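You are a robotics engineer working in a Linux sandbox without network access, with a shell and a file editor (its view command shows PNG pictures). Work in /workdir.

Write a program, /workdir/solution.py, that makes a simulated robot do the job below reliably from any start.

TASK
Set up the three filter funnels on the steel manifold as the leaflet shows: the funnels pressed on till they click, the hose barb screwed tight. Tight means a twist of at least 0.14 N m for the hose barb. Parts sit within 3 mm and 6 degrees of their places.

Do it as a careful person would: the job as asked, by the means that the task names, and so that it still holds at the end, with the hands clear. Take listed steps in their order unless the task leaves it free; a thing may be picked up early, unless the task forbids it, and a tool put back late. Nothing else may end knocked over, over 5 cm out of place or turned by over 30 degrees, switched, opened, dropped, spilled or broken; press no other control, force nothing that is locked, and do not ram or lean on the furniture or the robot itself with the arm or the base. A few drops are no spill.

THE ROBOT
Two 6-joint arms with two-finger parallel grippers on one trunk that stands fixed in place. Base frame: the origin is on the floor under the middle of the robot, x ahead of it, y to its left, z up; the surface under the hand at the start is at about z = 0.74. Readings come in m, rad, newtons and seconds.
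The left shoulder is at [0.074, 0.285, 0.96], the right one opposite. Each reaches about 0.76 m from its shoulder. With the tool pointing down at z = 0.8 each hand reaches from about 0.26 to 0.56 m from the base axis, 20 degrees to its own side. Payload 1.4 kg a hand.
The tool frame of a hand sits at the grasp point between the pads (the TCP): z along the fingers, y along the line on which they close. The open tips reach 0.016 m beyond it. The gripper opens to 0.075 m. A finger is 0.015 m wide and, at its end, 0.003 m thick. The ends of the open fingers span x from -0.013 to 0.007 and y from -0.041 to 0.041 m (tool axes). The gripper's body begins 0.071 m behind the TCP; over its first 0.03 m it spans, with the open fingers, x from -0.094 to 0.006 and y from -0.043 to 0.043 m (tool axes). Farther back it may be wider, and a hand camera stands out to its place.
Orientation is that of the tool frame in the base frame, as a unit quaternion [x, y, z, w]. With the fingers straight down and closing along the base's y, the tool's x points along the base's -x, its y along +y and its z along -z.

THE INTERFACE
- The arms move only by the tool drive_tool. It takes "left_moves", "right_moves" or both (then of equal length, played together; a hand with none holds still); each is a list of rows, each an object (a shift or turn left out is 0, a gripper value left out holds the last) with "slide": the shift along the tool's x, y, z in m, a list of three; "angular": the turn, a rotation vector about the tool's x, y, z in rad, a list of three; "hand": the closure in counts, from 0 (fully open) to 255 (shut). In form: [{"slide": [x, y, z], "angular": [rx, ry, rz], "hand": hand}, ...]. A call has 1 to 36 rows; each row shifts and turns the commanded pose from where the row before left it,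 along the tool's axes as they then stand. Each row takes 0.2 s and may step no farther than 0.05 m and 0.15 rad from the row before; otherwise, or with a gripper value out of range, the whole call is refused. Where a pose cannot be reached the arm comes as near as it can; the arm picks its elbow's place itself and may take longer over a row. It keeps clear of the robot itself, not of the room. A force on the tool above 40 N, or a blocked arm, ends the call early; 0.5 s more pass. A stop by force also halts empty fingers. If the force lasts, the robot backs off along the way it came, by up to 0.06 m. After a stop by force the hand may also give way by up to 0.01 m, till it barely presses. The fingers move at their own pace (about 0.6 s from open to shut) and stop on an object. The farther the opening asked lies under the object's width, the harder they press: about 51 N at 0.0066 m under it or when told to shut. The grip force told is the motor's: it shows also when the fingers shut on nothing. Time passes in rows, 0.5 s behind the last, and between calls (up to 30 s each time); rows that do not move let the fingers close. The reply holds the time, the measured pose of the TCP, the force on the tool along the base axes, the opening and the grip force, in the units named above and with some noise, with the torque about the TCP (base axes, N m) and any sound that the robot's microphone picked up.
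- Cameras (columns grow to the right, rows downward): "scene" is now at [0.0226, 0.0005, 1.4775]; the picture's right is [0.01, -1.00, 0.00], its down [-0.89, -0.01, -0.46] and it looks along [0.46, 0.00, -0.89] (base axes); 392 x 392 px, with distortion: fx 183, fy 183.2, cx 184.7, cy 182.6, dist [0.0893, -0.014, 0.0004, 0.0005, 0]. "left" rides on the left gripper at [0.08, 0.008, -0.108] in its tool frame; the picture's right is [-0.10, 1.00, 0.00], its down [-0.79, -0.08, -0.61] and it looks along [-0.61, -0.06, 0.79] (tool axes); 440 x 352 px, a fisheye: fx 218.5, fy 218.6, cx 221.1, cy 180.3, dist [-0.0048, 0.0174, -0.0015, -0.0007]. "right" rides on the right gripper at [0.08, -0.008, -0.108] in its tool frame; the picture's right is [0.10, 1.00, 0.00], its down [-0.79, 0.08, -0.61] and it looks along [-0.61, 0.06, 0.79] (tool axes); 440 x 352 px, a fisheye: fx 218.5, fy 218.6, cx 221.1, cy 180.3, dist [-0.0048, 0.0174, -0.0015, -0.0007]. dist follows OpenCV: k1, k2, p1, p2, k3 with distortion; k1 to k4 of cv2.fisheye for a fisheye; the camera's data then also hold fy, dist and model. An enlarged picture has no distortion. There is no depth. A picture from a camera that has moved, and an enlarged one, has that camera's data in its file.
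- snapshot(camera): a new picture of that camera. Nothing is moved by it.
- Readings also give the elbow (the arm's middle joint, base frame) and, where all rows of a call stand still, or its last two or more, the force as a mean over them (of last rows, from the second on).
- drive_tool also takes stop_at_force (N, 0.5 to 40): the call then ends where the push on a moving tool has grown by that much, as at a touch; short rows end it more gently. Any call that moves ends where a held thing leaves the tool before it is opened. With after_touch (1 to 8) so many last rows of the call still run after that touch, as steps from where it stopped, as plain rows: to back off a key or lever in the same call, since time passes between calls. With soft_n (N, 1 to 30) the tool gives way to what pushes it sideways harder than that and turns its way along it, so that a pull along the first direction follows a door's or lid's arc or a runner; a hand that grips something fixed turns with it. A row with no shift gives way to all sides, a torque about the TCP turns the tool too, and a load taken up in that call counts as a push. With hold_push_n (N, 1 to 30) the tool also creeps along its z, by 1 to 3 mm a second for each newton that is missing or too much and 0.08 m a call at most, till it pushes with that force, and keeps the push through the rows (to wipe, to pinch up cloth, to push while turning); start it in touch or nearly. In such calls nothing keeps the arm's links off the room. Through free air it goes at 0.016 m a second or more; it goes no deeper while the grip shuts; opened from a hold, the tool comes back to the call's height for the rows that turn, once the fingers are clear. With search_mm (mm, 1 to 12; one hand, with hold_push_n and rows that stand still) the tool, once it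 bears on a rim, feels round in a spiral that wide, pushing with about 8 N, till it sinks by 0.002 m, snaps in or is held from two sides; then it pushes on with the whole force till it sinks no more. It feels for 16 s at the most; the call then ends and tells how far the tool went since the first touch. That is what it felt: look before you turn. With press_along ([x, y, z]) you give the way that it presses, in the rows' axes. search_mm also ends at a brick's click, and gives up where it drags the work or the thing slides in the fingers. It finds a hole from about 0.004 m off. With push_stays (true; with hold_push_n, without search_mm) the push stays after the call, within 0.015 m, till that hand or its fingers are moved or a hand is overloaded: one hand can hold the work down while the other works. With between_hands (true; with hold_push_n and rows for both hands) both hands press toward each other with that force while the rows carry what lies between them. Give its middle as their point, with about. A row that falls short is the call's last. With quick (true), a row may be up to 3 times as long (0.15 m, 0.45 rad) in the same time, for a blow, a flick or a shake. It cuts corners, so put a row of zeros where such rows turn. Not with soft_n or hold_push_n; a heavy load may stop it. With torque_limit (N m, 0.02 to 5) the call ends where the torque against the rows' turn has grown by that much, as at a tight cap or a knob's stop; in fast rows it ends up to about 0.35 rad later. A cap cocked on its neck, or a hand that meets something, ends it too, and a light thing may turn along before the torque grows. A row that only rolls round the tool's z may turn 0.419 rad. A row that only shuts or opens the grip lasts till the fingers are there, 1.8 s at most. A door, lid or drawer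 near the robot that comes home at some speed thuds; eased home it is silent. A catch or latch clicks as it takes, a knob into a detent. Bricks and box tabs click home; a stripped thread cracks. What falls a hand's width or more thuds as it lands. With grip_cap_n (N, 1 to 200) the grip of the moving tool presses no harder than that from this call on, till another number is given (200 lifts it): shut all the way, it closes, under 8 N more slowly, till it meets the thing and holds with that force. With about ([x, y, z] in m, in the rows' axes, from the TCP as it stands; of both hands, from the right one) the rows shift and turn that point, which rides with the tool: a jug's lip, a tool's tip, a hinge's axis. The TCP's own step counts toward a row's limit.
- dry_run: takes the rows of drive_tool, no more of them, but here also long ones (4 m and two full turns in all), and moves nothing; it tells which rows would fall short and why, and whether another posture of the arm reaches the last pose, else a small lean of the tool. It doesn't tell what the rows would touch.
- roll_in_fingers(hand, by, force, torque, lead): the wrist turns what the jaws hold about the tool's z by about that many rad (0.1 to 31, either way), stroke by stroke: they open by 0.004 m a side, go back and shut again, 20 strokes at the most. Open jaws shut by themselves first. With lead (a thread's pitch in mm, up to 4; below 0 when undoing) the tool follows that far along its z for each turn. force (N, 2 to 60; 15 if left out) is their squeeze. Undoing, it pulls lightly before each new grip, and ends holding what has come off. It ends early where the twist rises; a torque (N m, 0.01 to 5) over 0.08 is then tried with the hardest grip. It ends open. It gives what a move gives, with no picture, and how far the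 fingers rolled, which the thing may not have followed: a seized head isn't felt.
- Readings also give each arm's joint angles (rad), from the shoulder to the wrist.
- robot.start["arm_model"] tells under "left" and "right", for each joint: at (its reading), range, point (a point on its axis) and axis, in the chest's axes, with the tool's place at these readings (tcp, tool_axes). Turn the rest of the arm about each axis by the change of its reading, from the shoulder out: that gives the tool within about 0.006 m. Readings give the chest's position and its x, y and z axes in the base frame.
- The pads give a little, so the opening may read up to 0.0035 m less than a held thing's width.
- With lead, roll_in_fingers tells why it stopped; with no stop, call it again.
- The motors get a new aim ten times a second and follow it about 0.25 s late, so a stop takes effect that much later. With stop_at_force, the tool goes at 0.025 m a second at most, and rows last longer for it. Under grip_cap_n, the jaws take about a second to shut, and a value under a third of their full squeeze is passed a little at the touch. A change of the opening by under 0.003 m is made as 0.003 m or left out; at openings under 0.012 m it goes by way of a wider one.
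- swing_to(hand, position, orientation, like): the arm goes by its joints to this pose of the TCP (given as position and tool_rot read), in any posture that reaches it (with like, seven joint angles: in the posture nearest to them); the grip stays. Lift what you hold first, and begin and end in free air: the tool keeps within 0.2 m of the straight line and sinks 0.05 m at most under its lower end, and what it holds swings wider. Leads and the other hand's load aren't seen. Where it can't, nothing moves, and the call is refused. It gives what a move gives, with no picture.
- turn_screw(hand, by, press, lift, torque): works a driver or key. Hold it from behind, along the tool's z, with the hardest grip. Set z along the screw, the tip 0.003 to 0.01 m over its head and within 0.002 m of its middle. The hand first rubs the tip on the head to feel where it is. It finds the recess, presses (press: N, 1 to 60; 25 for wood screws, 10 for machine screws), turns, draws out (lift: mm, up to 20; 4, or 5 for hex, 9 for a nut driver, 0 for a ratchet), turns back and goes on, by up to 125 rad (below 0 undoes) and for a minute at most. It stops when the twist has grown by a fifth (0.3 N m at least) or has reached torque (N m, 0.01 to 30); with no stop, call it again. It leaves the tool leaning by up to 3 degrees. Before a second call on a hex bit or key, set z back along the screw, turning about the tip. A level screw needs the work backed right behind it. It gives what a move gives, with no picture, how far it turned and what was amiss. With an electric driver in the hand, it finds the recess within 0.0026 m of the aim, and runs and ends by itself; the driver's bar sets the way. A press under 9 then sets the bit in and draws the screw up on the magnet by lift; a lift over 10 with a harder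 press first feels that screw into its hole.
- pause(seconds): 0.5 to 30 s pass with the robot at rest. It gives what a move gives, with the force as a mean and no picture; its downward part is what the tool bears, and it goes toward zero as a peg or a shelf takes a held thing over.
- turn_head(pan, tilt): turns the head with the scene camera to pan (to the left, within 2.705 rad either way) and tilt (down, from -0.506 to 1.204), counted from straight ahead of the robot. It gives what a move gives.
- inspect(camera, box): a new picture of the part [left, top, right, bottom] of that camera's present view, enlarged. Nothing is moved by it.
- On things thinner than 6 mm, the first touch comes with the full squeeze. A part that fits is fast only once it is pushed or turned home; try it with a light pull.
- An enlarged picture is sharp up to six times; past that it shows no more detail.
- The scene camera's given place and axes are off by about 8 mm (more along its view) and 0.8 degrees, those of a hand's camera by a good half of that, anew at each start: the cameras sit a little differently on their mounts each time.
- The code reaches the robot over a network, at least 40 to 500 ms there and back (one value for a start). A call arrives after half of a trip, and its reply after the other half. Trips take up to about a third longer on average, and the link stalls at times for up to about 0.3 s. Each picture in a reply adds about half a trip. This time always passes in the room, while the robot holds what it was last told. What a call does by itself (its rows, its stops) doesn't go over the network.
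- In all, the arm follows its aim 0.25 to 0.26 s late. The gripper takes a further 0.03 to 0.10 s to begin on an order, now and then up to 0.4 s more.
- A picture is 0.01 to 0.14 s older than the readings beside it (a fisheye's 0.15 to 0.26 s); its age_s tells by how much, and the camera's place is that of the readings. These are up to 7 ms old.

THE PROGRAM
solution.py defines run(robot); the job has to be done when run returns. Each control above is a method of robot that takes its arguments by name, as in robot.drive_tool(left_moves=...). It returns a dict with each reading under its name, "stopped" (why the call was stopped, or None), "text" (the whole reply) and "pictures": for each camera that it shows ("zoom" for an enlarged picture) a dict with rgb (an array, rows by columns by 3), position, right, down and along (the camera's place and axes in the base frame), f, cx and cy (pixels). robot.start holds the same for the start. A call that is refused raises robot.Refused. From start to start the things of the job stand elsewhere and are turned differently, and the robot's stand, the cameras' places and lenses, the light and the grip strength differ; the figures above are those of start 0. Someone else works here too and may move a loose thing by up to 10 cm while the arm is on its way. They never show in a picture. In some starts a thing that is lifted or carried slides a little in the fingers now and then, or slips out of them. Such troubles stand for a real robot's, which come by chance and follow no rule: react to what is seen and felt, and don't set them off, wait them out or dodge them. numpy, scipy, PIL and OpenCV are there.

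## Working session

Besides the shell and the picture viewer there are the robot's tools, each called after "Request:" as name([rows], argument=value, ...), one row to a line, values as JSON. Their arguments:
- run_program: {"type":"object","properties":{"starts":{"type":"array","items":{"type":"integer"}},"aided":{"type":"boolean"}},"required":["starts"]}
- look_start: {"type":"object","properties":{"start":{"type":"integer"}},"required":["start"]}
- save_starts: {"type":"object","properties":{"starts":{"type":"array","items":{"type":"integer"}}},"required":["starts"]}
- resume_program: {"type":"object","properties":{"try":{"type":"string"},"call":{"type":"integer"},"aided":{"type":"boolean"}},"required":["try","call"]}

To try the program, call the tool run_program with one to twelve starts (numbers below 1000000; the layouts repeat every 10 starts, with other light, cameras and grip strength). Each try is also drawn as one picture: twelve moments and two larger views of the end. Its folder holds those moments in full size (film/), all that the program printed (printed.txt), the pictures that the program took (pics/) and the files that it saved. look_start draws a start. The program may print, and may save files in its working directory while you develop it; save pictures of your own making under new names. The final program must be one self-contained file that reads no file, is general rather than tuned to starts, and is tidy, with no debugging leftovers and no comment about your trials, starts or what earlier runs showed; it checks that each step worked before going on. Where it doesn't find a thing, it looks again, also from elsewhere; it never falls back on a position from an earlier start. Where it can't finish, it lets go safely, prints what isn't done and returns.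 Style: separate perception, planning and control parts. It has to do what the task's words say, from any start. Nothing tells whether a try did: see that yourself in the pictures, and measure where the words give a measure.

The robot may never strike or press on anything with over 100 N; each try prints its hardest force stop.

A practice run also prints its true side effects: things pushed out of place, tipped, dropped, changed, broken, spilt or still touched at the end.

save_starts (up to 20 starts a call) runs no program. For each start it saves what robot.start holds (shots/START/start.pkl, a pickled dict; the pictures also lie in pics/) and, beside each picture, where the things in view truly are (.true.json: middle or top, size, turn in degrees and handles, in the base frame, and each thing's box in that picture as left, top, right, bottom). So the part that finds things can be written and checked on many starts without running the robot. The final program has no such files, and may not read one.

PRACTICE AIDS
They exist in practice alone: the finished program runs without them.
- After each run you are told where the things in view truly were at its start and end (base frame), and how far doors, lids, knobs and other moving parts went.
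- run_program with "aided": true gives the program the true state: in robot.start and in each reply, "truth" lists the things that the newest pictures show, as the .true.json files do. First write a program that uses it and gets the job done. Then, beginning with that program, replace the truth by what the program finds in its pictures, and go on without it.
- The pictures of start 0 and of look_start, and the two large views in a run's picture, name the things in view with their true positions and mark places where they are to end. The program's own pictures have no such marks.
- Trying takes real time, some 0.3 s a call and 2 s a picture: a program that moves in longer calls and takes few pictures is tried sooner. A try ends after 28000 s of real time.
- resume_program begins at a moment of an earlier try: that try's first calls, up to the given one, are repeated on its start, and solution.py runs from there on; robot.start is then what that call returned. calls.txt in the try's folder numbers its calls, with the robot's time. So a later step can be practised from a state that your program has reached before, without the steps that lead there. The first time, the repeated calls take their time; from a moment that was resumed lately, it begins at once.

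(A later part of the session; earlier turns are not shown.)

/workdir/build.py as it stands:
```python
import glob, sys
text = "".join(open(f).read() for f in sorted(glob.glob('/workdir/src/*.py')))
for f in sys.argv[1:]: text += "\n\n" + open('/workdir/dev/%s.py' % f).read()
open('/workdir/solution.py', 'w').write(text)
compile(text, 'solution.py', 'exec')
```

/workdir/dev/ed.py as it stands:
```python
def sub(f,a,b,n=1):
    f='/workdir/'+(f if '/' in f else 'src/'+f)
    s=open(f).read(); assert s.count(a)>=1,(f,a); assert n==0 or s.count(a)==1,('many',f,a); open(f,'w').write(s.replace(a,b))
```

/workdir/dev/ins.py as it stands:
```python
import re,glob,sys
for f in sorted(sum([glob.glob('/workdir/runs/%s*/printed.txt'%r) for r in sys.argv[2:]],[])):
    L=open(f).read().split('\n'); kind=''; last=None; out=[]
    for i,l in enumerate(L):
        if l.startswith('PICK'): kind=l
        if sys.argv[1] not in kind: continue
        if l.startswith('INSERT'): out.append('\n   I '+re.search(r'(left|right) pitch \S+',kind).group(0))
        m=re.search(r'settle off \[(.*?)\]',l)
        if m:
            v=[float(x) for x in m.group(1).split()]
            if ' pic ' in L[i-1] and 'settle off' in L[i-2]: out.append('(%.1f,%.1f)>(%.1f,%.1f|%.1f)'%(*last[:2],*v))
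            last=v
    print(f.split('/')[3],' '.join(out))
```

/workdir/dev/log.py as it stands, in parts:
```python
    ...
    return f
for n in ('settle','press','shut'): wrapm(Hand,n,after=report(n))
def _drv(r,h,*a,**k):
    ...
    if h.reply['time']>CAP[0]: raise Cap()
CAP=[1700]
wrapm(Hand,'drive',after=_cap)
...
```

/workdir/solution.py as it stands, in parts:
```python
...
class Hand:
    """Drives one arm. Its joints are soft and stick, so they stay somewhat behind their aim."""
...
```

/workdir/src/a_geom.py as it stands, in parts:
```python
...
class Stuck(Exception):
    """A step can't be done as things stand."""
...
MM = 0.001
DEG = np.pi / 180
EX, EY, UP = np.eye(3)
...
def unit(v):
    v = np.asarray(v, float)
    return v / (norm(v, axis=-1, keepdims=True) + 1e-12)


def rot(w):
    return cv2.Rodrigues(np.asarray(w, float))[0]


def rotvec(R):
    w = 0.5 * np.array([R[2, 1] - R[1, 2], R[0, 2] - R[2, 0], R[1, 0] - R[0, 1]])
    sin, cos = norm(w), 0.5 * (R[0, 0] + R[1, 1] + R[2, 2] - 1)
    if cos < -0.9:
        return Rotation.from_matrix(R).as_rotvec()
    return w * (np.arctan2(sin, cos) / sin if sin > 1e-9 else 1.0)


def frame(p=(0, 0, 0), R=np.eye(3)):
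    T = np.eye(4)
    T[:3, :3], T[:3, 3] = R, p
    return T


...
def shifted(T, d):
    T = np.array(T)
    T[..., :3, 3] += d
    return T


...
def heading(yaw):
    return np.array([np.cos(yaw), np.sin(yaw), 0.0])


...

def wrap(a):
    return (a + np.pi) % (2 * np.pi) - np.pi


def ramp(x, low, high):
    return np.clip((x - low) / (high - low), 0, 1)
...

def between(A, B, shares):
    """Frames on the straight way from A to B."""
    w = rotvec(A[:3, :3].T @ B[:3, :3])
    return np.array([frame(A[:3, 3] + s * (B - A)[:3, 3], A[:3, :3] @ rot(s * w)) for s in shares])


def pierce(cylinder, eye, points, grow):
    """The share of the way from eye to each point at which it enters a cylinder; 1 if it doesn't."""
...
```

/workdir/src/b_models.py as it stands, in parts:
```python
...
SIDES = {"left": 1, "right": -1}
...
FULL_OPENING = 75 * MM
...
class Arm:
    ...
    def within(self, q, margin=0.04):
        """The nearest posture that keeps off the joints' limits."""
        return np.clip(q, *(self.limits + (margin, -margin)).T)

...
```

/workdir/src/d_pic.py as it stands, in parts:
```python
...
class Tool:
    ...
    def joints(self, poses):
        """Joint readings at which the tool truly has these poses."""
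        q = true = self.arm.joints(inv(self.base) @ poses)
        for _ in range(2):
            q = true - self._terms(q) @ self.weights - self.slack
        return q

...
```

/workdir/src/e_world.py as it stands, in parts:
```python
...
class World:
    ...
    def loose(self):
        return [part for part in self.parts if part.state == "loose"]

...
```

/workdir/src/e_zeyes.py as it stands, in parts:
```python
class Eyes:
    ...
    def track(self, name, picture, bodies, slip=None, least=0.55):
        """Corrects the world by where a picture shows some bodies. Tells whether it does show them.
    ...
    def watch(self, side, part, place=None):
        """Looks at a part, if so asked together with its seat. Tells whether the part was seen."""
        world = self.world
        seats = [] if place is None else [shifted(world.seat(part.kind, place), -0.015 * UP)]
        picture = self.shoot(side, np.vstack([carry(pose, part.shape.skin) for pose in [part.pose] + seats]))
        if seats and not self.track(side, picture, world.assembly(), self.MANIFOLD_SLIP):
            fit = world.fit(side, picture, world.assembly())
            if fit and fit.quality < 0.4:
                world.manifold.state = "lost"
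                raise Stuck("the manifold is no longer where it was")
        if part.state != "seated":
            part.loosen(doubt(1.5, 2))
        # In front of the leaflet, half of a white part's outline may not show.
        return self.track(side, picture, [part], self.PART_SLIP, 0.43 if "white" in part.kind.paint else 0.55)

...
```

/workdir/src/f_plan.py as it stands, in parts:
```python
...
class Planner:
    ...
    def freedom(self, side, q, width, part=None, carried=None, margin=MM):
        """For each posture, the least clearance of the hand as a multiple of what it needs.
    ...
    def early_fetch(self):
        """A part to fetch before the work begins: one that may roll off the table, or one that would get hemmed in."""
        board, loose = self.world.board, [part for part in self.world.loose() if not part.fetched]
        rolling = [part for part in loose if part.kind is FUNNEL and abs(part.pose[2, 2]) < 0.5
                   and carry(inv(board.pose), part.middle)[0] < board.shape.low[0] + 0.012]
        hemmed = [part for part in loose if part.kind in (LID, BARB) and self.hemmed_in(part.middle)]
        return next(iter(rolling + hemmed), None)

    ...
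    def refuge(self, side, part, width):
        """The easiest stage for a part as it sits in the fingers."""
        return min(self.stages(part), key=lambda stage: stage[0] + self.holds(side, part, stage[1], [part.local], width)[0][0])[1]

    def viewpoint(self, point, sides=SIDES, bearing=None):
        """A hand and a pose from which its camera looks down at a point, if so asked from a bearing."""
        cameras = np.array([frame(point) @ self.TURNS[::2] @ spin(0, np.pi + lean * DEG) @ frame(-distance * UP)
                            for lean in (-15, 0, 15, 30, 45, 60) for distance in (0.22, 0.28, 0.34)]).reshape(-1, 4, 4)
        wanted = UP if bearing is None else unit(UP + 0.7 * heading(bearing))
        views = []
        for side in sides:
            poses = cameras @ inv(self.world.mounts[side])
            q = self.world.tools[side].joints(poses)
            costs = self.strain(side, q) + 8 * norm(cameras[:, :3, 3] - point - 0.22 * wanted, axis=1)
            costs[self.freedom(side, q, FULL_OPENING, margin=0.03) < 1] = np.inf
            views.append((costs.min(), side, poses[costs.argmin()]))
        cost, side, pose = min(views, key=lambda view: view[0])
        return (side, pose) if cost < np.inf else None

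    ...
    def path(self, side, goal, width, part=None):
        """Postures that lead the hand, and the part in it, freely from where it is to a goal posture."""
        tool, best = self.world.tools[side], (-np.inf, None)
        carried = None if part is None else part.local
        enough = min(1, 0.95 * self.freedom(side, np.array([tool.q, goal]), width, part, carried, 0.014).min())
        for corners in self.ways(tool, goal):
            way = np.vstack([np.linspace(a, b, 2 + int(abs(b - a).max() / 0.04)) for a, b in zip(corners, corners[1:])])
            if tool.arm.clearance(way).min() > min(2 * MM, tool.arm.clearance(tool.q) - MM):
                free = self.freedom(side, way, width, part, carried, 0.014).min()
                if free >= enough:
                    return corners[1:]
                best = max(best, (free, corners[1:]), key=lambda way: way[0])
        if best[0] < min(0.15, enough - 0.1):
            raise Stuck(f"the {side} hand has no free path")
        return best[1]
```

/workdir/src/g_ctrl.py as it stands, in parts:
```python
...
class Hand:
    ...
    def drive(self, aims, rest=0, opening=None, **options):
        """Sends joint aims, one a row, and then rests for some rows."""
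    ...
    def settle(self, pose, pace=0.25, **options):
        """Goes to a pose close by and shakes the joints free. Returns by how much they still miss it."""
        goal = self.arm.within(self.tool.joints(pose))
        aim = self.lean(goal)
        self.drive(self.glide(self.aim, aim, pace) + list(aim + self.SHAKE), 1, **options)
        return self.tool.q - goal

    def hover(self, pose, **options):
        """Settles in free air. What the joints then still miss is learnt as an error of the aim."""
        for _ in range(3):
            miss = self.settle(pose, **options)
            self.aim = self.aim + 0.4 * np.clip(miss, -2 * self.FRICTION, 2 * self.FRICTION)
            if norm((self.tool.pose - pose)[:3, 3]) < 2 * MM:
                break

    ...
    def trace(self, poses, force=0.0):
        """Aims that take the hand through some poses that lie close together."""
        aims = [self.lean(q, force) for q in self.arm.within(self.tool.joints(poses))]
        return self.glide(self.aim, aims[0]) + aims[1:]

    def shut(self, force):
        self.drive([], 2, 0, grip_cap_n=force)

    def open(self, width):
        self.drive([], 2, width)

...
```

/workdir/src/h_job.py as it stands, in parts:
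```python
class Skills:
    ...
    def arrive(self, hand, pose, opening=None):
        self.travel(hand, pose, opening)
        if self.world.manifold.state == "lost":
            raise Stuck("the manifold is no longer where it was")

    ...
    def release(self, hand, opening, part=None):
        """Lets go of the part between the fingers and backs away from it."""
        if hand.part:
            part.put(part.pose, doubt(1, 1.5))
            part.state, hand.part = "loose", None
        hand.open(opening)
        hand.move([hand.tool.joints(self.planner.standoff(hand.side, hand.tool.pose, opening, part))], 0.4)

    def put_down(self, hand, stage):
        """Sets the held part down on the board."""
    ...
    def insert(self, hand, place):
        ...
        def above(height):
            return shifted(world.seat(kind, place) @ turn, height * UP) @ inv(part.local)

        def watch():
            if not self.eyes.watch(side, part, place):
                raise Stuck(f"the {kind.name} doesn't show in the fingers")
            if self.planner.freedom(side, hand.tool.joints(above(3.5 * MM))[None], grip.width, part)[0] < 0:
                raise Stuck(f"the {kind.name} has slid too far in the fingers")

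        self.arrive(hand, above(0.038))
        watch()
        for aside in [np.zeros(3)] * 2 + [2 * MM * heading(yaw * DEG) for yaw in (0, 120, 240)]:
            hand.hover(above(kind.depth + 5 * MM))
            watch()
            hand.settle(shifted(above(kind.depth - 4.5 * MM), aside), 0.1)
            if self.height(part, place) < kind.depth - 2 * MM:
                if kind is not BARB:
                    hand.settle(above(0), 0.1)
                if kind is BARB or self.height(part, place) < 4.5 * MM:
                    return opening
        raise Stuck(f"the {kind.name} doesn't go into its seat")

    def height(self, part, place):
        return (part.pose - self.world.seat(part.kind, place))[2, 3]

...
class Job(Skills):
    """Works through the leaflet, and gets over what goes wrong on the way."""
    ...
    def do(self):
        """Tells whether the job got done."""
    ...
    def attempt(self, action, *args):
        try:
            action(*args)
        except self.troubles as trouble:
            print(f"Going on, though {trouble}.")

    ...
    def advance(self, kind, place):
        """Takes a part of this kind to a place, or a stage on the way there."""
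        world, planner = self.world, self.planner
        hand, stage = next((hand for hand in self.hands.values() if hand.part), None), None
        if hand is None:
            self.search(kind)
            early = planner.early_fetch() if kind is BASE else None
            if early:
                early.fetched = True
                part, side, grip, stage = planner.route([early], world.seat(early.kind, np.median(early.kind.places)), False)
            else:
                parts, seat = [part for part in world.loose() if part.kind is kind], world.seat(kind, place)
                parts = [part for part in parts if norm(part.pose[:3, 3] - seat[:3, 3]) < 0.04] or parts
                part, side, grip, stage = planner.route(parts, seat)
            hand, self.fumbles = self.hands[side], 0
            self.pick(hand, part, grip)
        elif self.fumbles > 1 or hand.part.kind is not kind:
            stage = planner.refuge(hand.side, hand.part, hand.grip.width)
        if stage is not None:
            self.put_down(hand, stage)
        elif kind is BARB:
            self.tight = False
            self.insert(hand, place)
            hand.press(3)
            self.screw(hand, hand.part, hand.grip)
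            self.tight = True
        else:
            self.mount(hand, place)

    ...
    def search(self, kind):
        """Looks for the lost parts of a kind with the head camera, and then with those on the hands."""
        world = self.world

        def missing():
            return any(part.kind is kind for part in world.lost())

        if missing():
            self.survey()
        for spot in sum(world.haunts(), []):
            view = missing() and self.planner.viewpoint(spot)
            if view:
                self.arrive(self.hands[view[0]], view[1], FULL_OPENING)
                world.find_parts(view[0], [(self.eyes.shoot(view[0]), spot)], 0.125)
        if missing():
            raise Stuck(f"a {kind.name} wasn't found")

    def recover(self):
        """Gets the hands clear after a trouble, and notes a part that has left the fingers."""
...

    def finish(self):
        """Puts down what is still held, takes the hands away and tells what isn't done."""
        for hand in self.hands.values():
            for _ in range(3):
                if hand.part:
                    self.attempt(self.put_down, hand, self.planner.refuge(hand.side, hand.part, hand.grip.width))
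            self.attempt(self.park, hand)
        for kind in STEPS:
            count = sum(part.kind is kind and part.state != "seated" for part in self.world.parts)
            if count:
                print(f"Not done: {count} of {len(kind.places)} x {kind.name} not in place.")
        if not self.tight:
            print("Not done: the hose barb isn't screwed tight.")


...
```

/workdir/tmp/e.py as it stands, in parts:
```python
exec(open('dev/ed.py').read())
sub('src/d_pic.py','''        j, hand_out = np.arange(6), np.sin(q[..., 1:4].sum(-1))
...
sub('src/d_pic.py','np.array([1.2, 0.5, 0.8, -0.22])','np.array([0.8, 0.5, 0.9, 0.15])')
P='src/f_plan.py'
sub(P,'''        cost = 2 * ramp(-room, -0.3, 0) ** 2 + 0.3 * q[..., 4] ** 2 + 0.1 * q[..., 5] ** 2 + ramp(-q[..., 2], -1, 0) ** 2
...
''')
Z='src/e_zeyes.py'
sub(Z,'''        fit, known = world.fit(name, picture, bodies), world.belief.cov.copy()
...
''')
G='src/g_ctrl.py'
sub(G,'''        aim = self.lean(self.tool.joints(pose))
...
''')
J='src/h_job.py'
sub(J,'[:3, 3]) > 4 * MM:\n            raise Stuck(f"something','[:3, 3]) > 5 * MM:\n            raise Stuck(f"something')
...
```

```bash
cd /workdir && grep -n "wrap(\|between(\|fetched" src/*.py | grep -v "^src/a_geom.py.*def " ; cat > tmp/e1.py <<'E'
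exec(open('dev/ed.py').read())
sub('src/a_geom.py','''def wrap(a):
    return (a + np.pi) % (2 * np.pi) - np.pi


''','')
sub('src/a_geom.py','''def between(A, B, shares):
    """Frames on the straight way from A to B."""
    w = rotvec(A[:3, :3].T @ B[:3, :3])
    return np.array([frame(A[:3, 3] + s * (B - A)[:3, 3], A[:3, :3] @ rot(s * w)) for s in shares])


''','')
sub('src/g_ctrl.py','''    def shut(self, force):''','''    def rub(self, pose, radius):
        """Rubs the part lightly on a rim, in a spiral that closes in on a pose, so that it finds the hole."""
        spiral = [shifted(pose, radius * np.sqrt(1 - k / 26) * heading(k * 50 * DEG)) for k in range(27)]
        self.drive(self.trace(np.array(spiral), 1.5), 1)

    def shut(self, force):''')
sub('src/h_job.py','''        self.arrive(hand, above(0.038))
        watch()
        for aside in [np.zeros(3)] * 2 + [2 * MM * heading(yaw * DEG) for yaw in (0, 120, 240)]:
            hand.hover(above(kind.depth + 5 * MM))
            watch()
            hand.settle(shifted(above(kind.depth - 4.5 * MM), aside), 0.1)
            if self.height(part, place) < kind.depth - 2 * MM:
''','''        def entered():
            return self.height(part, place) < kind.depth - 2 * MM

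        self.arrive(hand, above(0.038))
        watch()
        for radius in (4 * MM, 5.5 * MM, 7 * MM):
            hand.hover(above(kind.depth + 5 * MM))
            watch()
            hand.settle(above(kind.depth - 4.5 * MM), 0.1)
            if not entered():
                hand.rub(above(kind.depth - MM), radius)
            if entered():
''')
sub('src/e_zeyes.py','''        # In front of the leaflet, half of a white part's outline may not show.
        return self.track(side, picture, [part], self.PART_SLIP, 0.43 if "white" in part.kind.paint else 0.55)''',
'''        # In front of something of its own colour, half of a part's outline may not show.
        return self.track(side, picture, [part], self.PART_SLIP, 0.43)''')
sub('src/f_plan.py','''        if best[0] < min(0.15, enough - 0.1):
''','''        if best[0] < min(0.15, enough - 0.1):
            self.snags[side].append(goal)
''')
sub('src/f_plan.py','if not part.fetched]','if part.fetches < 3]')
sub('src/h_job.py','early.fetched = True','early.fetches += 1')
sub('src/f_plan.py','''    def viewpoint(self, point, sides=SIDES, bearing=None):
        """A hand and a pose from which its camera looks down at a point, if so asked from a bearing."""''','''    def lowest(self, side, part):
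        """The lowest free posture straight under a hand that holds a part."""
        tool = self.world.tools[side]
        q = tool.arm.within(tool.joints(np.array([shifted(tool.pose, -drop * UP) for drop in np.arange(0, 0.4, 4 * MM)])))
        free = self.freedom(side, q[1:], tool.width, part, part.local) > 0
        return q[np.append(free, False).argmin()]

    def viewpoint(self, point):
        """A hand and a pose from which its camera looks down at a point."""''')
sub('src/f_plan.py','''        wanted = UP if bearing is None else unit(UP + 0.7 * heading(bearing))
        views = []
        for side in sides:''','''        views = []
        for side in SIDES:''')
sub('src/f_plan.py','0.22 * wanted','0.22 * UP')
sub('src/h_job.py','''        if missing():
            raise Stuck(f"a {kind.name} wasn't found")''','''        if not any(part.kind is kind for part in world.loose()):
            raise Stuck(f"a {kind.name} wasn't found")''')
s=open('src/h_job.py').read()
s=s[:s.index('    def finish(self):')]+'''    def let_go(self, hand):
        """Puts down what a hand still holds: on a free spot or, failing that, right under it."""
        try:
            self.put_down(hand, self.planner.refuge(hand.side, hand.part, hand.grip.width))
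        except self.troubles:
            self.recover()
        if hand.part:
            self.attempt(hand.move, [self.planner.lowest(hand.side, hand.part)], 0.3)
            self.release(hand, min(hand.grip.width + 0.01, FULL_OPENING), hand.part)

    def finish(self, done):
        """Empties the hands, takes them away and tells how far the job has got."""
        for hand in self.hands.values():
            if hand.part:
                self.attempt(self.let_go, hand)
        for hand in 2 * list(self.hands.values()):
            self.attempt(self.park, hand)
        left = [part.kind.name + " in its place" for part in self.world.parts if part.state != "seated"]
        left += ["hose barb screwed tight"] * (not self.tight) + ["last check of the lids"] * (not done)
        print(f"Not done: {', '.join(left)}." if left else "The three funnels are set up and the hose barb is tight.")


def run(robot):
    job = Job(robot)
    job.finish(job.do())
'''
open('src/h_job.py','w').write(s)
sub('dev/log.py',"for n in ('settle','press','shut')","for n in ('settle','press','shut','rub')")
sub('dev/log.py',"CAP=[1700]","CAP=[2000]")
E
python3 tmp/e1.py; grep -n "fetched" src/*.py; sed -n 120,185p src/d_pic.py
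```

```text
src/d_pic.py:179:        self.kind, self.state, self.seen, self.fetched = kind, "lost", False, False
src/f_plan.py:105:        board, loose = self.world.board, [part for part in self.world.loose() if not part.fetched]
src/h_job.py:271:                early.fetched = True
src/d_pic.py:179:        self.kind, self.state, self.seen, self.fetched = kind, "lost", False, False
        self.cov[span] *= np.reshape(keep, (-1, 1))
        self.cov[:, span] *= keep
        doubt = np.diag(sigma) if axes is None else axes * sigma
        self.cov[span, span] += doubt @ doubt.T

    def update(self, B, spread, z, information):
        """Takes in the best fit z of B @ error, whose prior covariance was `spread`."""
        gain = self.cov @ B.T
        step = gain @ np.linalg.solve(spread, z)
        self.cov = self.cov - gain @ information @ np.linalg.solve(np.eye(len(z)) + spread @ information, gain.T)
        self.cov = (self.cov + self.cov.T) / 2
        for member in self.members:
            member.correct(step[member.span])


def doubt(mm, degrees):
    """Standard deviations of a pose."""
    return np.concatenate([np.broadcast_to(mm, 3) * MM, np.broadcast_to(degrees, 3) * DEG])


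class Body:
    """Something with an uncertain pose, which may ride on another body or on a tool."""

    def __init__(self, belief, local, sigma, parent=None, shape=None):
        self.belief, self.local, self.parent, self.shape = belief, local, parent, shape
        self.span = belief.enrol(self, sigma)

    @property
    def pose(self):
        return self.local if self.parent is None else self.parent.pose @ self.local

    @property
    def middle(self):
        return carry(self.pose, self.shape.middle)

    def correct(self, step):
        self.local = self.local @ twist(step)

    def screws(self):
        """Its twist in the base frame per unit of each unknown of the belief."""
        J = np.zeros((6, len(self.belief.cov))) if self.parent is None else self.parent.screws()
        J[:, self.span] += adjoint(self.pose)
        return J

    def loosen(self, sigma, axes=None, keep=1.0):
        """Adds doubt along the axes of a frame: by default the base's, at the body's middle."""
        axes = frame(self.middle) if axes is None else axes
        self.belief.loosen(self.span, sigma, keep, adjoint(inv(self.pose) @ axes))

    def put(self, pose, sigma, parent=None, axes=None):
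        self.parent, self.local = parent, pose if parent is None else inv(parent.pose) @ pose
        self.loosen(sigma, axes, keep=0.0)


class Thing(Body):
    """The board, the manifold or a part of the kit: lost, fixed, loose, held or seated."""

    def __init__(self, belief, shape, kind=None):
        super().__init__(belief, np.eye(4), doubt(1, 1), shape=shape)
        self.kind, self.state, self.seen, self.fetched = kind, "lost", False, False

    def near(self, pose, distance, tilt):
        """Whether it lies at a pose, but for a turn about its axis."""
        return norm(self.middle - carry(pose, self.shape.middle)) < distance and angle(self.pose[:3, 2], pose[:3, 2]) < tilt
```

```bash
cd /workdir && sed -i 's/self.kind, self.state, self.seen, self.fetched = kind, "lost", False, False/self.kind, self.state, self.seen, self.fetches = kind, "lost", False, 0/' src/d_pic.py && python3 build.py log && python3 -m pyflakes solution.py 2>/dev/null | head; python3 -c "import solution" && echo ok
```

```text
ok
```

Request:
run_program(starts=[21,22,24,25,26,27,28,29])

```text
start 21: the program ran to its end; ended at 867 s after 416 calls; force stops 0; side effects: none; picture: runs/029_start21/film.png
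truly, at the start (base frame, m): filter base middle [0.492, -0.313, 0.769], turned -90.0 degrees; filter support middle [0.305, 0.011, 0.758], turned -116.0 degrees; funnel lid middle [0.492, 0.175, 0.76], turned -90.0 degrees; filter base middle [0.384, -0.353, 0.769], turned -103.0 degrees; filter support middle [0.263, -0.13, 0.757], turned -89.0 degrees; funnel lid middle [0.399, 0.175, 0.76], turned -90.0 degrees; filter base middle [0.284, -0.288, 0.769], turned 99.0 degrees; filter support middle [0.32, -0.212, 0.757], turned 44.0 degrees; funnel lid middle [0.291, 0.2, 0.76], turned -36.0 degrees; filter funnel middle [0.482, -0.463, 0.773], turned -91.0 degrees; filter funnel middle [0.389, -0.503, 0.768], turned -151.0 degrees; filter funnel middle [0.306, -0.405, 0.783], turned -90.0 degrees; hose barb middle [0.512, 0.27, 0.761], turned -147.0 degrees; blue work board middle [0.427, -0.07, 0.75], turned -90.0 degrees; steel manifold middle [0.477, -0.07, 0.778], turned -90.0 degrees
truly, at the end (base frame, m): filter base middle [0.477, -0.055, 0.811], turned -59.0 degrees; funnel lid middle [0.477, -0.056, 0.901], turned -143.0 degrees; filter base middle [0.477, 0.045, 0.811], turned -61.0 degrees; funnel lid middle [0.476, -0.155, 0.901], turned -122.0 degrees; filter base middle [0.476, -0.155, 0.811], turned 53.0 degrees; funnel lid middle [0.477, 0.045, 0.901], turned 8.0 degrees; filter funnel middle [0.476, -0.155, 0.86], turned -131.0 degrees; filter funnel middle [0.477, -0.055, 0.86], turned 166.0 degrees; filter funnel middle [0.477, 0.045, 0.86], turned 0.0 degrees; hose barb middle [0.476, -0.227, 0.816], turned -94.0 degrees
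rb q0.82 s0 t1.00 h 0.3 
    shut  45 F [-0.2  0.6 -0.2] w24.6 [-1 -4  7 -8 -1  3] M 0.06 M 0.06 M 0.12 M 0.40 M 0.37 
    press off [-2.4 -1.8  0.0] tilt [-0.5  0.1] 0 F [1.1 0.9 0.2] w24.6 [ 2 -4 -3 -6  2  0]  <snap 16> 
   pic 115 scene | all q0.92 s6 |  lid q0.94 s0 t1.00 h -0.8 
    SITS True [-0.5  0.3 -0.8] [-0.3  0.4] 
   pic 116 scene | all q0.91 s4 |  lid q0.96 s0 t1.00 h -0.3 
    SITS True [-0.3 -0.6 -0.3] [-0.3 -0.0] 
   pic 117 scene | all q0.91 s2 |  lid q0.93 s0 t1.00 h -0.5 
    SITS True [-0.7 -0.1 -0.5] [-0.0 -0.0] The three funnels are set up and the hose barb is tight.

                                                                                                                                                                                                                                                                                                                                                                                                                                                                                                                                                                                                                                                                                                                                                                                                                                                                                                                                                                                                                                                                                                                                                                                                                                                                                                                                                                                                                                                                                                                                                                                                                                                                                                                                                                                                                                                                          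                                                                                                  .

start 22: the program ran to its end; ended at 1072 s after 422 calls; force stops 0; side effects: none; picture: runs/029_start22/film.png
truly, at the start (base frame, m): filter base middle [0.514, -0.293, 0.769], turned 15.0 degrees; filter support middle [0.332, 0.213, 0.757], turned 170.0 degrees; funnel lid middle [0.492, 0.175, 0.76], turned -90.0 degrees; filter base middle [0.42, -0.33, 0.769], turned 5.0 degrees; filter support middle [0.31, -0.067, 0.757], turned 108.0 degrees; funnel lid middle [0.331, 0.289, 0.76], turned 138.0 degrees; filter base middle [0.341, -0.351, 0.769], turned -157.0 degrees; filter support middle [0.33, -0.444, 0.757], turned -161.0 degrees; funnel lid middle [0.251, 0.061, 0.758], turned 81.0 degrees; filter funnel middle [0.483, -0.498, 0.768], turned 171.0 degrees; filter funnel middle [0.476, -0.417, 0.776], turned 116.0 degrees; filter funnel middle [0.35, -0.214, 0.776], turned -25.0 degrees; hose barb middle [0.46, 0.263, 0.761], turned -124.0 degrees; blue work board middle [0.427, -0.07, 0.75], turned -90.0 degrees; steel manifold middle [0.477, -0.07, 0.778], turned -90.0 degrees
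truly, at the end (base frame, m): filter base middle [0.477, -0.055, 0.811], turned 45.0 degrees; funnel lid middle [0.477, -0.155, 0.901], turned -114.0 degrees; filter base middle [0.478, 0.045, 0.811], turned 48.0 degrees; funnel lid middle [0.477, -0.054, 0.901], turned 146.0 degrees; filter base middle [0.477, -0.155, 0.811], turned -121.0 degrees; funnel lid middle [0.477, 0.044, 0.901], turned -42.0 degrees; filter funnel middle [0.477, -0.155, 0.86], turned -92.0 degrees; filter funnel middle [0.478, 0.045, 0.86], turned 170.0 degrees; filter funnel middle [0.477, -0.055, 0.86], turned 147.0 degrees; hose barb middle [0.477, -0.227, 0.816], turned -102.0 degrees
1.00 h 0.7 
    shut  45 F [ 0.4 -0.5  0.1] w24.6 [ 2  1 -2  2  1  2] M 0.06 M 0.09 M 0.17 M 0.34 M 0.15 M 0.30 
    press off [1.5 0.1 0.2] tilt [-0.5  0.3] 0 F [ 1.2 -0.6 -0.1] w24.6 [ -1  -1  -3 -12   1   0]  <snap 17> 
   pic 117 scene | all q0.90 s3 |  lid q0.92 s0 t1.00 h -0.7 
    SITS True [-0.5  0.6 -0.7] [-0.1  0.2] 
   pic 118 scene | all q0.90 s4 |  lid q0.91 s0 t1.00 h -0.5 
    SITS True [-0.6  0.6 -0.5] [-0.2  0.0] 
   pic 119 scene | all q0.90 s2 |  lid q0.92 s0 t1.00 h -0.3 
    SITS True [-0.4 -0.5 -0.3] [-0.1  0.0] The three funnels are set up and the hose barb is tight.

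                                                                                                                                                                                                                                                                                                                                                                                                                                                                                                                                                                                                                                                                                                                                                                                                                                                                                                                                                                                                                                                                                                                                                                                                                                                                                                                                                                                                                                                                                                                                                                                                                                                                                                                                                                                                                                                                                                                                                                            .

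start 24: the program ran to its end; ended at 925 s after 419 calls; force stops 0; side effects: none; picture: runs/029_start24/film.png
truly, at the start (base frame, m): filter base middle [0.579, -0.238, 0.769], turned -3.0 degrees; filter support middle [0.287, 0.09, 0.757], turned -77.0 degrees; funnel lid middle [0.492, 0.225, 0.76], turned -90.0 degrees; filter base middle [0.399, -0.263, 0.769], turned -90.0 degrees; filter support middle [0.271, 0.024, 0.757], turned 82.0 degrees; funnel lid middle [0.348, 0.372, 0.758], turned -2.0 degrees; filter base middle [0.27, -0.228, 0.769], turned -110.0 degrees; filter support middle [0.386, -0.181, 0.757], turned -101.0 degrees; funnel lid middle [0.267, 0.282, 0.76], turned 30.0 degrees; filter funnel middle [0.503, -0.441, 0.768], turned -153.0 degrees; filter funnel middle [0.409, -0.369, 0.776], turned -121.0 degrees; filter funnel middle [0.268, -0.334, 0.775], turned -80.0 degrees; hose barb middle [0.432, 0.37, 0.753], turned 19.0 degrees; steel manifold middle [0.477, -0.02, 0.778], turned -90.0 degrees; blue work board middle [0.427, -0.02, 0.75], turned -90.0 degrees
truly, at the end (base frame, m): filter base middle [0.478, -0.005, 0.811], turned 27.0 degrees; funnel lid middle [0.477, -0.004, 0.901], turned -127.0 degrees; filter base middle [0.477, 0.095, 0.811], turned -60.0 degrees; funnel lid middle [0.477, -0.105, 0.901], turned -83.0 degrees; filter base middle [0.478, -0.105, 0.811], turned -153.0 degrees; funnel lid middle [0.477, 0.096, 0.901], turned 82.0 degrees; filter funnel middle [0.478, -0.105, 0.86], turned -74.0 degrees; filter funnel middle [0.478, -0.005, 0.86], turned 162.0 degrees; filter funnel middle [0.477, 0.095, 0.86], turned 171.0 degrees; hose barb middle [0.478, -0.177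, 0.816], turned 154.0 degrees
0 [-1.1 -0.0 -0.1] [ 0.1 -0.3] h 0.3 
    shut  45 F [0.3 0.1 0.2] w24.7 [ 0 -3  1 -1 -1 -1] M -0.12 M 0.25 M 0.31 
    press off [ 2.2 -0.7  0.5] tilt [-0.9 -0.4] 0 F [ 0.5 -0.9  0.1] w24.7 [ 1 -4  0 -6 -4  4]  <snap 15> 
   pic 116 scene | all q0.93 s9 |  lid q0.91 s0 t1.00 h -0.6 
    SITS True [-0.6  0.3 -0.6] [-0.3  0.2] 
   pic 117 scene | all q0.92 s4 |  lid q0.91 s0 t1.00 h -0.6 
    SITS True [-0.5  0.2 -0.6] [-0.1  0.0] 
   pic 118 scene | all q0.93 s1 |  lid q0.91 s0 t1.00 h -0.3 
    SITS True [-0.3  0.6 -0.3] [-0.0 -0.0] The three funnels are set up and the hose barb is tight.

                                                                                                                                                                                                                                                                                                                                                                                                                                                                                                                                                                                                                                                                                                                                                                                                                                                                                                                                                                                                                                                                                                                                                                                                                                                                                                                                                                                                                                                                                                                                                                                                                                                                                                                                                                                                                                           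                                                                                                                                 .

start 25: the program ran to its end; ended at 1046 s after 452 calls; force stops 0; side effects: none; picture: runs/029_start25/film.png
truly, at the start (base frame, m): filter base middle [0.635, -0.194, 0.769], turned -159.0 degrees; filter support middle [0.458, 0.188, 0.758], turned 52.0 degrees; funnel lid middle [0.681, 0.086, 0.76], turned 176.0 degrees; filter base middle [0.491, -0.226, 0.769], turned 24.0 degrees; filter support middle [0.392, -0.107, 0.757], turned 95.0 degrees; funnel lid middle [0.517, 0.273, 0.76], turned -96.0 degrees; filter base middle [0.472, -0.048, 0.769], turned 175.0 degrees; filter support middle [0.391, 0.063, 0.758], turned -137.0 degrees; funnel lid middle [0.405, 0.382, 0.76], turned 81.0 degrees; filter funnel middle [0.634, -0.328, 0.776], turned 26.0 degrees; filter funnel middle [0.485, -0.331, 0.776], turned 23.0 degrees; filter funnel middle [0.349, -0.327, 0.773], turned 129.0 degrees; hose barb middle [0.535, 0.413, 0.753], turned 158.0 degrees; blue work board middle [0.527, 0.03, 0.75], turned -90.0 degrees; steel manifold middle [0.577, 0.03, 0.778], turned -90.0 degrees
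truly, at the end (base frame, m): filter base middle [0.578, -0.055, 0.811], turned -146.0 degrees; funnel lid middle [0.578, -0.055, 0.901], turned 145.0 degrees; filter base middle [0.578, 0.045, 0.811], turned 57.0 degrees; funnel lid middle [0.576, 0.145, 0.901], turned -104.0 degrees; filter base middle [0.577, 0.145, 0.811], turned 179.0 degrees; funnel lid middle [0.577, 0.046, 0.901], turned 44.0 degrees; filter funnel middle [0.578, -0.055, 0.86], turned -157.0 degrees; filter funnel middle [0.578, 0.045, 0.86], turned -180.0 degrees; filter funnel middle [0.577, 0.145, 0.86], turned -149.0 degrees; hose barb middle [0.578, -0.127, 0.816], turned -49.0 degrees
0 t1.00 h 0.8 
    shut  45 F [-0.3  0.2  0.4] w24.6 [ -4  10 -21  25   0  -9] M -0.00 M 0.12 M 0.16 M 0.28 M 0.28 
    press off [ 2.0 -2.8  1.7] tilt [-0.4 -0.1] 0 F [-0.7  0.4  0.3] w24.6 [ 2 -4 -6 -2  3  2]  <snap 17> 
   pic 125 scene | all q0.90 s7 |  lid q0.94 s0 t1.00 h -0.5 
    SITS True [-0.3  0.2 -0.5] [-0.3  0.2] 
   pic 126 scene | all q0.90 s6 |  lid q0.92 s0 t1.00 h -0.5 
    SITS True [-0.1  0.6 -0.5] [-0.2  0.1] 
   pic 127 scene | all q0.90 s2 |  lid q0.92 s0 t1.00 h -0.6 
    SITS True [-0.7 -0.3 -0.6] [-0.0 -0.0] The three funnels are set up and the hose barb is tight.

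                                                                                                                                                                                                                                                                                                                                                                                                                                                                                                                                                                                                                                                                                                                                                                                                                                                                                                                                                                                                                                                                                                                                                                                                                                                                                                                                                                                                                                                                                                                                                                                                                                                                                                                                                                                                                                                                                                                                                                            .

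start 26: the program ran to its end; ended at 959 s after 423 calls; force stops 0; side effects: none; picture: runs/029_start26/film.png
truly, at the start (base frame, m): filter base middle [0.559, -0.242, 0.769], turned 100.0 degrees; filter support middle [0.423, 0.122, 0.757], turned -107.0 degrees; funnel lid middle [0.61, 0.207, 0.76], turned -65.0 degrees; filter base middle [0.425, -0.265, 0.769], turned -98.0 degrees; filter support middle [0.38, -0.014, 0.757], turned 179.0 degrees; funnel lid middle [0.308, 0.066, 0.76], turned 93.0 degrees; filter base middle [0.33, -0.238, 0.769], turned -170.0 degrees; filter support middle [0.438, -0.115, 0.757], turned -4.0 degrees; funnel lid middle [0.321, 0.265, 0.76], turned -15.0 degrees; filter funnel middle [0.593, -0.346, 0.776], turned -10.0 degrees; filter funnel middle [0.416, -0.534, 0.768], turned 71.0 degrees; filter funnel middle [0.34, -0.411, 0.773], turned -37.0 degrees; hose barb middle [0.487, 0.348, 0.761], turned 4.0 degrees; blue work board middle [0.477, -0.02, 0.75], turned -90.0 degrees; steel manifold middle [0.527, -0.02, 0.778], turned -90.0 degrees
truly, at the end (base frame, m): filter base middle [0.528, -0.005, 0.811], turned 123.0 degrees; funnel lid middle [0.528, -0.005, 0.901], turned -86.0 degrees; filter base middle [0.528, 0.095, 0.811], turned -74.0 degrees; funnel lid middle [0.529, -0.104, 0.901], turned 21.0 degrees; filter base middle [0.528, -0.105, 0.811], turned 174.0 degrees; funnel lid middle [0.527, 0.094, 0.901], turned 23.0 degrees; filter funnel middle [0.528, -0.105, 0.86], turned -129.0 degrees; filter funnel middle [0.528, 0.095, 0.86], turned 55.0 degrees; filter funnel middle [0.528, -0.005, 0.86], turned 156.0 degrees; hose barb middle [0.528, -0.177, 0.816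], turned -72.0 degrees
0 t1.00 h 0.4 
    shut  45 F [ 0.9 -0.1  0.1] w24.6 [-1 -5 -2  6  0  0] M 0.08 M 0.15 M 0.28 M 0.17 M 0.22 M 0.31 
    press off [ 3.5 -0.0  1.3] tilt [-0.9 -0.1] 0 F [ 0.0 -0.1 -0.0] w24.8 [ 1 -3 -4 -6  3  1]  <snap 15> 
   pic 117 scene | all q0.91 s6 |  lid q0.94 s0 t1.00 h -0.6 
    SITS True [-0.1  0.5 -0.6] [-0.5  0.0] 
   pic 118 scene | all q0.91 s5 |  lid q0.92 s0 t1.00 h -0.6 
    SITS True [-0.7 -0.4 -0.6] [-0.1  0.1] 
   pic 119 scene | all q0.90 s1 |  lid q0.92 s0 t1.00 h -0.6 
    SITS True [-0.7 -0.4 -0.6] [-0.1  0.0] The three funnels are set up and the hose barb is tight.

                                                                                                                                                                                                                                                                                                                                                                                                                                                                                                                                                                                                                                                                                                                                                                                                                                                                                                                                                                                                                                                                                                                                                                                                                                                                                                                                                                                                                                                                                                                                                                                                                                                                                                                                                                                                                                                  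                                                                                                                          .

start 27: the program ran to its end; ended at 1156 s after 476 calls; force stops 0; side effects: none; picture: runs/029_start27/film.png
truly, at the start (base frame, m): filter base middle [0.724, -0.267, 0.769], turned 157.0 degrees; filter support middle [0.512, 0.101, 0.757], turned 162.0 degrees; funnel lid middle [0.673, 0.209, 0.76], turned 15.0 degrees; filter base middle [0.453, -0.268, 0.769], turned 45.0 degrees; filter support middle [0.419, 0.138, 0.757], turned -90.0 degrees; funnel lid middle [0.461, 0.311, 0.76], turned -91.0 degrees; filter base middle [0.482, -0.05, 0.769], turned -51.0 degrees; filter support middle [0.403, -0.085, 0.75], turned -43.0 degrees; funnel lid middle [0.403, 0.052, 0.758], turned -112.0 degrees; filter funnel middle [0.573, -0.328, 0.776], turned -2.0 degrees; filter funnel middle [0.567, -0.49, 0.768], turned -112.0 degrees; filter funnel middle [0.427, -0.413, 0.773], turned -33.0 degrees; hose barb middle [0.588, 0.33, 0.761], turned 160.0 degrees; blue work board middle [0.577, -0.02, 0.75], turned -90.0 degrees; steel manifold middle [0.627, -0.02, 0.778], turned -90.0 degrees
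truly, at the end (base frame, m): filter base middle [0.632, -0.104, 0.811], turned -175.0 degrees; funnel lid middle [0.628, 0.096, 0.901], turned 8.0 degrees; filter base middle [0.63, -0.004, 0.811], turned 57.0 degrees; funnel lid middle [0.629, -0.003, 0.901], turned -112.0 degrees; filter base middle [0.628, 0.096, 0.811], turned -36.0 degrees; funnel lid middle [0.632, -0.104, 0.901], turned 159.0 degrees; filter funnel middle [0.628, 0.096, 0.86], turned 114.0 degrees; filter funnel middle [0.632, -0.104, 0.86], turned 116.0 degrees; filter funnel middle [0.63, -0.004, 0.86], turned 151.0 degrees; hose barb middle [0.632, -0.176, 0.816], turned -86.0 degrees
h 0.8 
    shut  45 F [ 0.1 -0.4  0.4] w24.9 [ -2   1 -10  14  -3  -3] M 0.19 M 0.23 M 0.10 M 0.31 
    press off [-4.4 -7.8 -2.4] tilt [-0.8 -0.0] 0 F [ 1.0 -0.1 -0.3] w24.9 [ 2 -3 -6 -3  2  2]  <snap 14> 
   pic 121 scene | all q0.75 s85 | all q0.88 s7 |  lid q0.87 s0 t1.00 h -0.4 
    SITS True [ 0.7  0.8 -0.4] [-0.8 -0.0] 
   pic 122 scene | all q0.89 s3 |  lid q0.88 s0 t1.00 h -0.7 
    SITS True [-0.5  0.3 -0.7] [-0.3  0.1] 
   pic 123 scene | all q0.89 s2 |  lid q0.85 s0 t1.00 h -0.1 
    SITS True [-0.3 -0.2 -0.1] [-0.1 -0.0] The three funnels are set up and the hose barb is tight.

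                                                                                                                                                                                                                                                                                                                                                                                                                                                                                                                                                                                                                                                                                                                                                                                                                                                                                                                                                                                                                                                                                                                                                                                                                                                                                                                                                                                                                                                                                                                                                                                                                                                                                                                                                                                                                                                                                                                                                                            .

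start 28: the program ran to its end; ended at 577 s after 245 calls; force stops 0; side effects: none; picture: runs/029_start28/film.png
truly, at the start (base frame, m): filter base middle [0.556, -0.309, 0.769], turned -21.0 degrees; filter support middle [0.341, 0.098, 0.758], turned 2.0 degrees; funnel lid middle [0.511, 0.179, 0.76], turned -127.0 degrees; filter base middle [0.299, -0.447, 0.769], turned 25.0 degrees; filter support middle [0.379, -0.134, 0.757], turned 97.0 degrees; funnel lid middle [0.25, 0.019, 0.758], turned -73.0 degrees; filter base middle [0.358, -0.236, 0.769], turned -4.0 degrees; filter support middle [0.416, -0.353, 0.757], turned 66.0 degrees; funnel lid middle [0.301, 0.288, 0.76], turned 180.0 degrees; filter funnel middle [0.562, -0.382, 0.776], turned 14.0 degrees; filter funnel middle [0.428, -0.502, 0.768], turned -161.0 degrees; filter funnel middle [0.272, -0.304, 0.775], turned 78.0 degrees; hose barb middle [0.431, 0.223, 0.761], turned -158.0 degrees; blue work board middle [0.427, -0.07, 0.75], turned -90.0 degrees; steel manifold middle [0.477, -0.07, 0.778], turned -90.0 degrees
truly, at the end (base frame, m): filter base middle [0.477, -0.155, 0.811], turned -38.0 degrees; filter support middle [0.477, -0.155, 0.831], turned -42.0 degrees; funnel lid middle [0.511, 0.179, 0.76], turned -127.0 degrees; filter base middle [0.478, -0.055, 0.811], turned 160.0 degrees; filter support middle [0.477, 0.046, 0.831], turned 117.0 degrees; funnel lid middle [0.25, 0.019, 0.758], turned -73.0 degrees; filter base middle [0.477, 0.045, 0.811], turned 10.0 degrees; filter support middle [0.478, -0.055, 0.831], turned 86.0 degrees; funnel lid middle [0.301, 0.288, 0.76], turned 180.0 degrees; filter funnel middle [0.478, -0.055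, 0.86], turned 66.0 degrees; filter funnel middle [0.439, -0.255, 0.776], turned 36.0 degrees; filter funnel middle [0.477, 0.045, 0.86], turned 139.0 degrees; hose barb middle [0.431, 0.223, 0.761], turned -158.0 degrees
g a filter funnel to its place.
 <snap 28>  <snap 29> Trying again: no way was found to bring a filter funnel to its place.
 <snap 30>  <snap 31> Trying again: no way was found to bring a filter funnel to its place.
 <snap 32>  <snap 33> Trying again: no way was found to bring a filter funnel to its place.
 <snap 34>  <snap 35> Trying again: no way was found to bring a filter funnel to its place.
 <snap 36> Not done: filter funnel in its place, funnel lid in its place, funnel lid in its place, funnel lid in its place, hose barb in its place, hose barb screwed tight, last check of the lids.

                                                                                                                                                                                                                                                                                                                                                                                                                                                                                                                                                                                                                                                                                                                                                                                                                                                                                                                                                                                                                                                                                                                                                                                                                                                                                                                                                                                                                                                                                                                                                                                                                                           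                                                                                                                                                                                                                                                                                                                                 .

start 29: the program ran to its end; ended at 944 s after 422 calls; force stops 0; side effects: none; picture: runs/029_start29/film.png
truly, at the start (base frame, m): filter base middle [0.582, -0.227, 0.769], turned 179.0 degrees; filter support middle [0.319, 0.309, 0.757], turned -144.0 degrees; funnel lid middle [0.558, 0.176, 0.76], turned 47.0 degrees; filter base middle [0.399, -0.313, 0.769], turned -90.0 degrees; filter support middle [0.296, -0.054, 0.758], turned -108.0 degrees; funnel lid middle [0.377, 0.069, 0.76], turned -94.0 degrees; filter base middle [0.306, -0.313, 0.769], turned -90.0 degrees; filter support middle [0.284, -0.426, 0.757], turned 60.0 degrees; funnel lid middle [0.366, 0.185, 0.76], turned 35.0 degrees; filter funnel middle [0.447, -0.394, 0.776], turned 95.0 degrees; filter funnel middle [0.433, -0.497, 0.768], turned 159.0 degrees; filter funnel middle [0.309, -0.226, 0.776], turned -69.0 degrees; hose barb middle [0.379, 0.292, 0.761], turned -80.0 degrees; steel manifold middle [0.477, -0.07, 0.778], turned -90.0 degrees; blue work board middle [0.427, -0.07, 0.75], turned -90.0 degrees
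truly, at the end (base frame, m): filter base middle [0.479, -0.156, 0.811], turned -165.0 degrees; funnel lid middle [0.477, 0.046, 0.901], turned 66.0 degrees; filter base middle [0.477, 0.045, 0.811], turned -55.0 degrees; funnel lid middle [0.478, -0.156, 0.901], turned -124.0 degrees; filter base middle [0.478, -0.055, 0.811], turned -6.0 degrees; funnel lid middle [0.478, -0.054, 0.901], turned -9.0 degrees; filter funnel middle [0.478, -0.055, 0.86], turned -138.0 degrees; filter funnel middle [0.479, -0.156, 0.86], turned -82.0 degrees; filter funnel middle [0.477, 0.045, 0.86], turned 163.0 degrees; hose barb middle [0.479, -0.227, 0.816], turned -95.0 degrees
q0.85 s0 t1.00 h 0.5 
    shut  45 F [-0.1  0.1 -0.1] w24.8 [ 0  0  3 -2  0 -1] M 0.03 M 0.04 M 0.12 M 0.37 M 0.38 
    press off [ 0.2 -1.4  1.0] tilt [-0.5 -0.1] 0 F [-0.0 -0.3 -0.8] w24.6 [ 2 -2 -3 -8  2  3]  <snap 16> 
   pic 117 scene | all q0.93 s5 |  lid q0.96 s0 t1.00 h -0.8 
    SITS True [-0.7 -0.4 -0.8] [-0.1 -0.2] 
   pic 118 scene | all q0.92 s2 |  lid q0.97 s0 t1.00 h -0.4 
    SITS True [-0.1  0.5 -0.4] [-0.1 -0.1] 
   pic 119 scene | all q0.92 s1 |  lid q0.94 s0 t1.00 h -0.5 
    SITS True [-0.5  0.1 -0.5] [-0.1 -0.0] The three funnels are set up and the hose barb is tight.

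                                                                                                                                                                                                                                                                                                                                                                                                                                                                                                                                                                                                                                                                                                                                                                                                                                                                                                                                                                                                                                                                                                                                                                                                                                                                                                                                                                                                                                                                                                                                                                                                                                                                                                                                                                                                                                                                                                                                                                            .
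```

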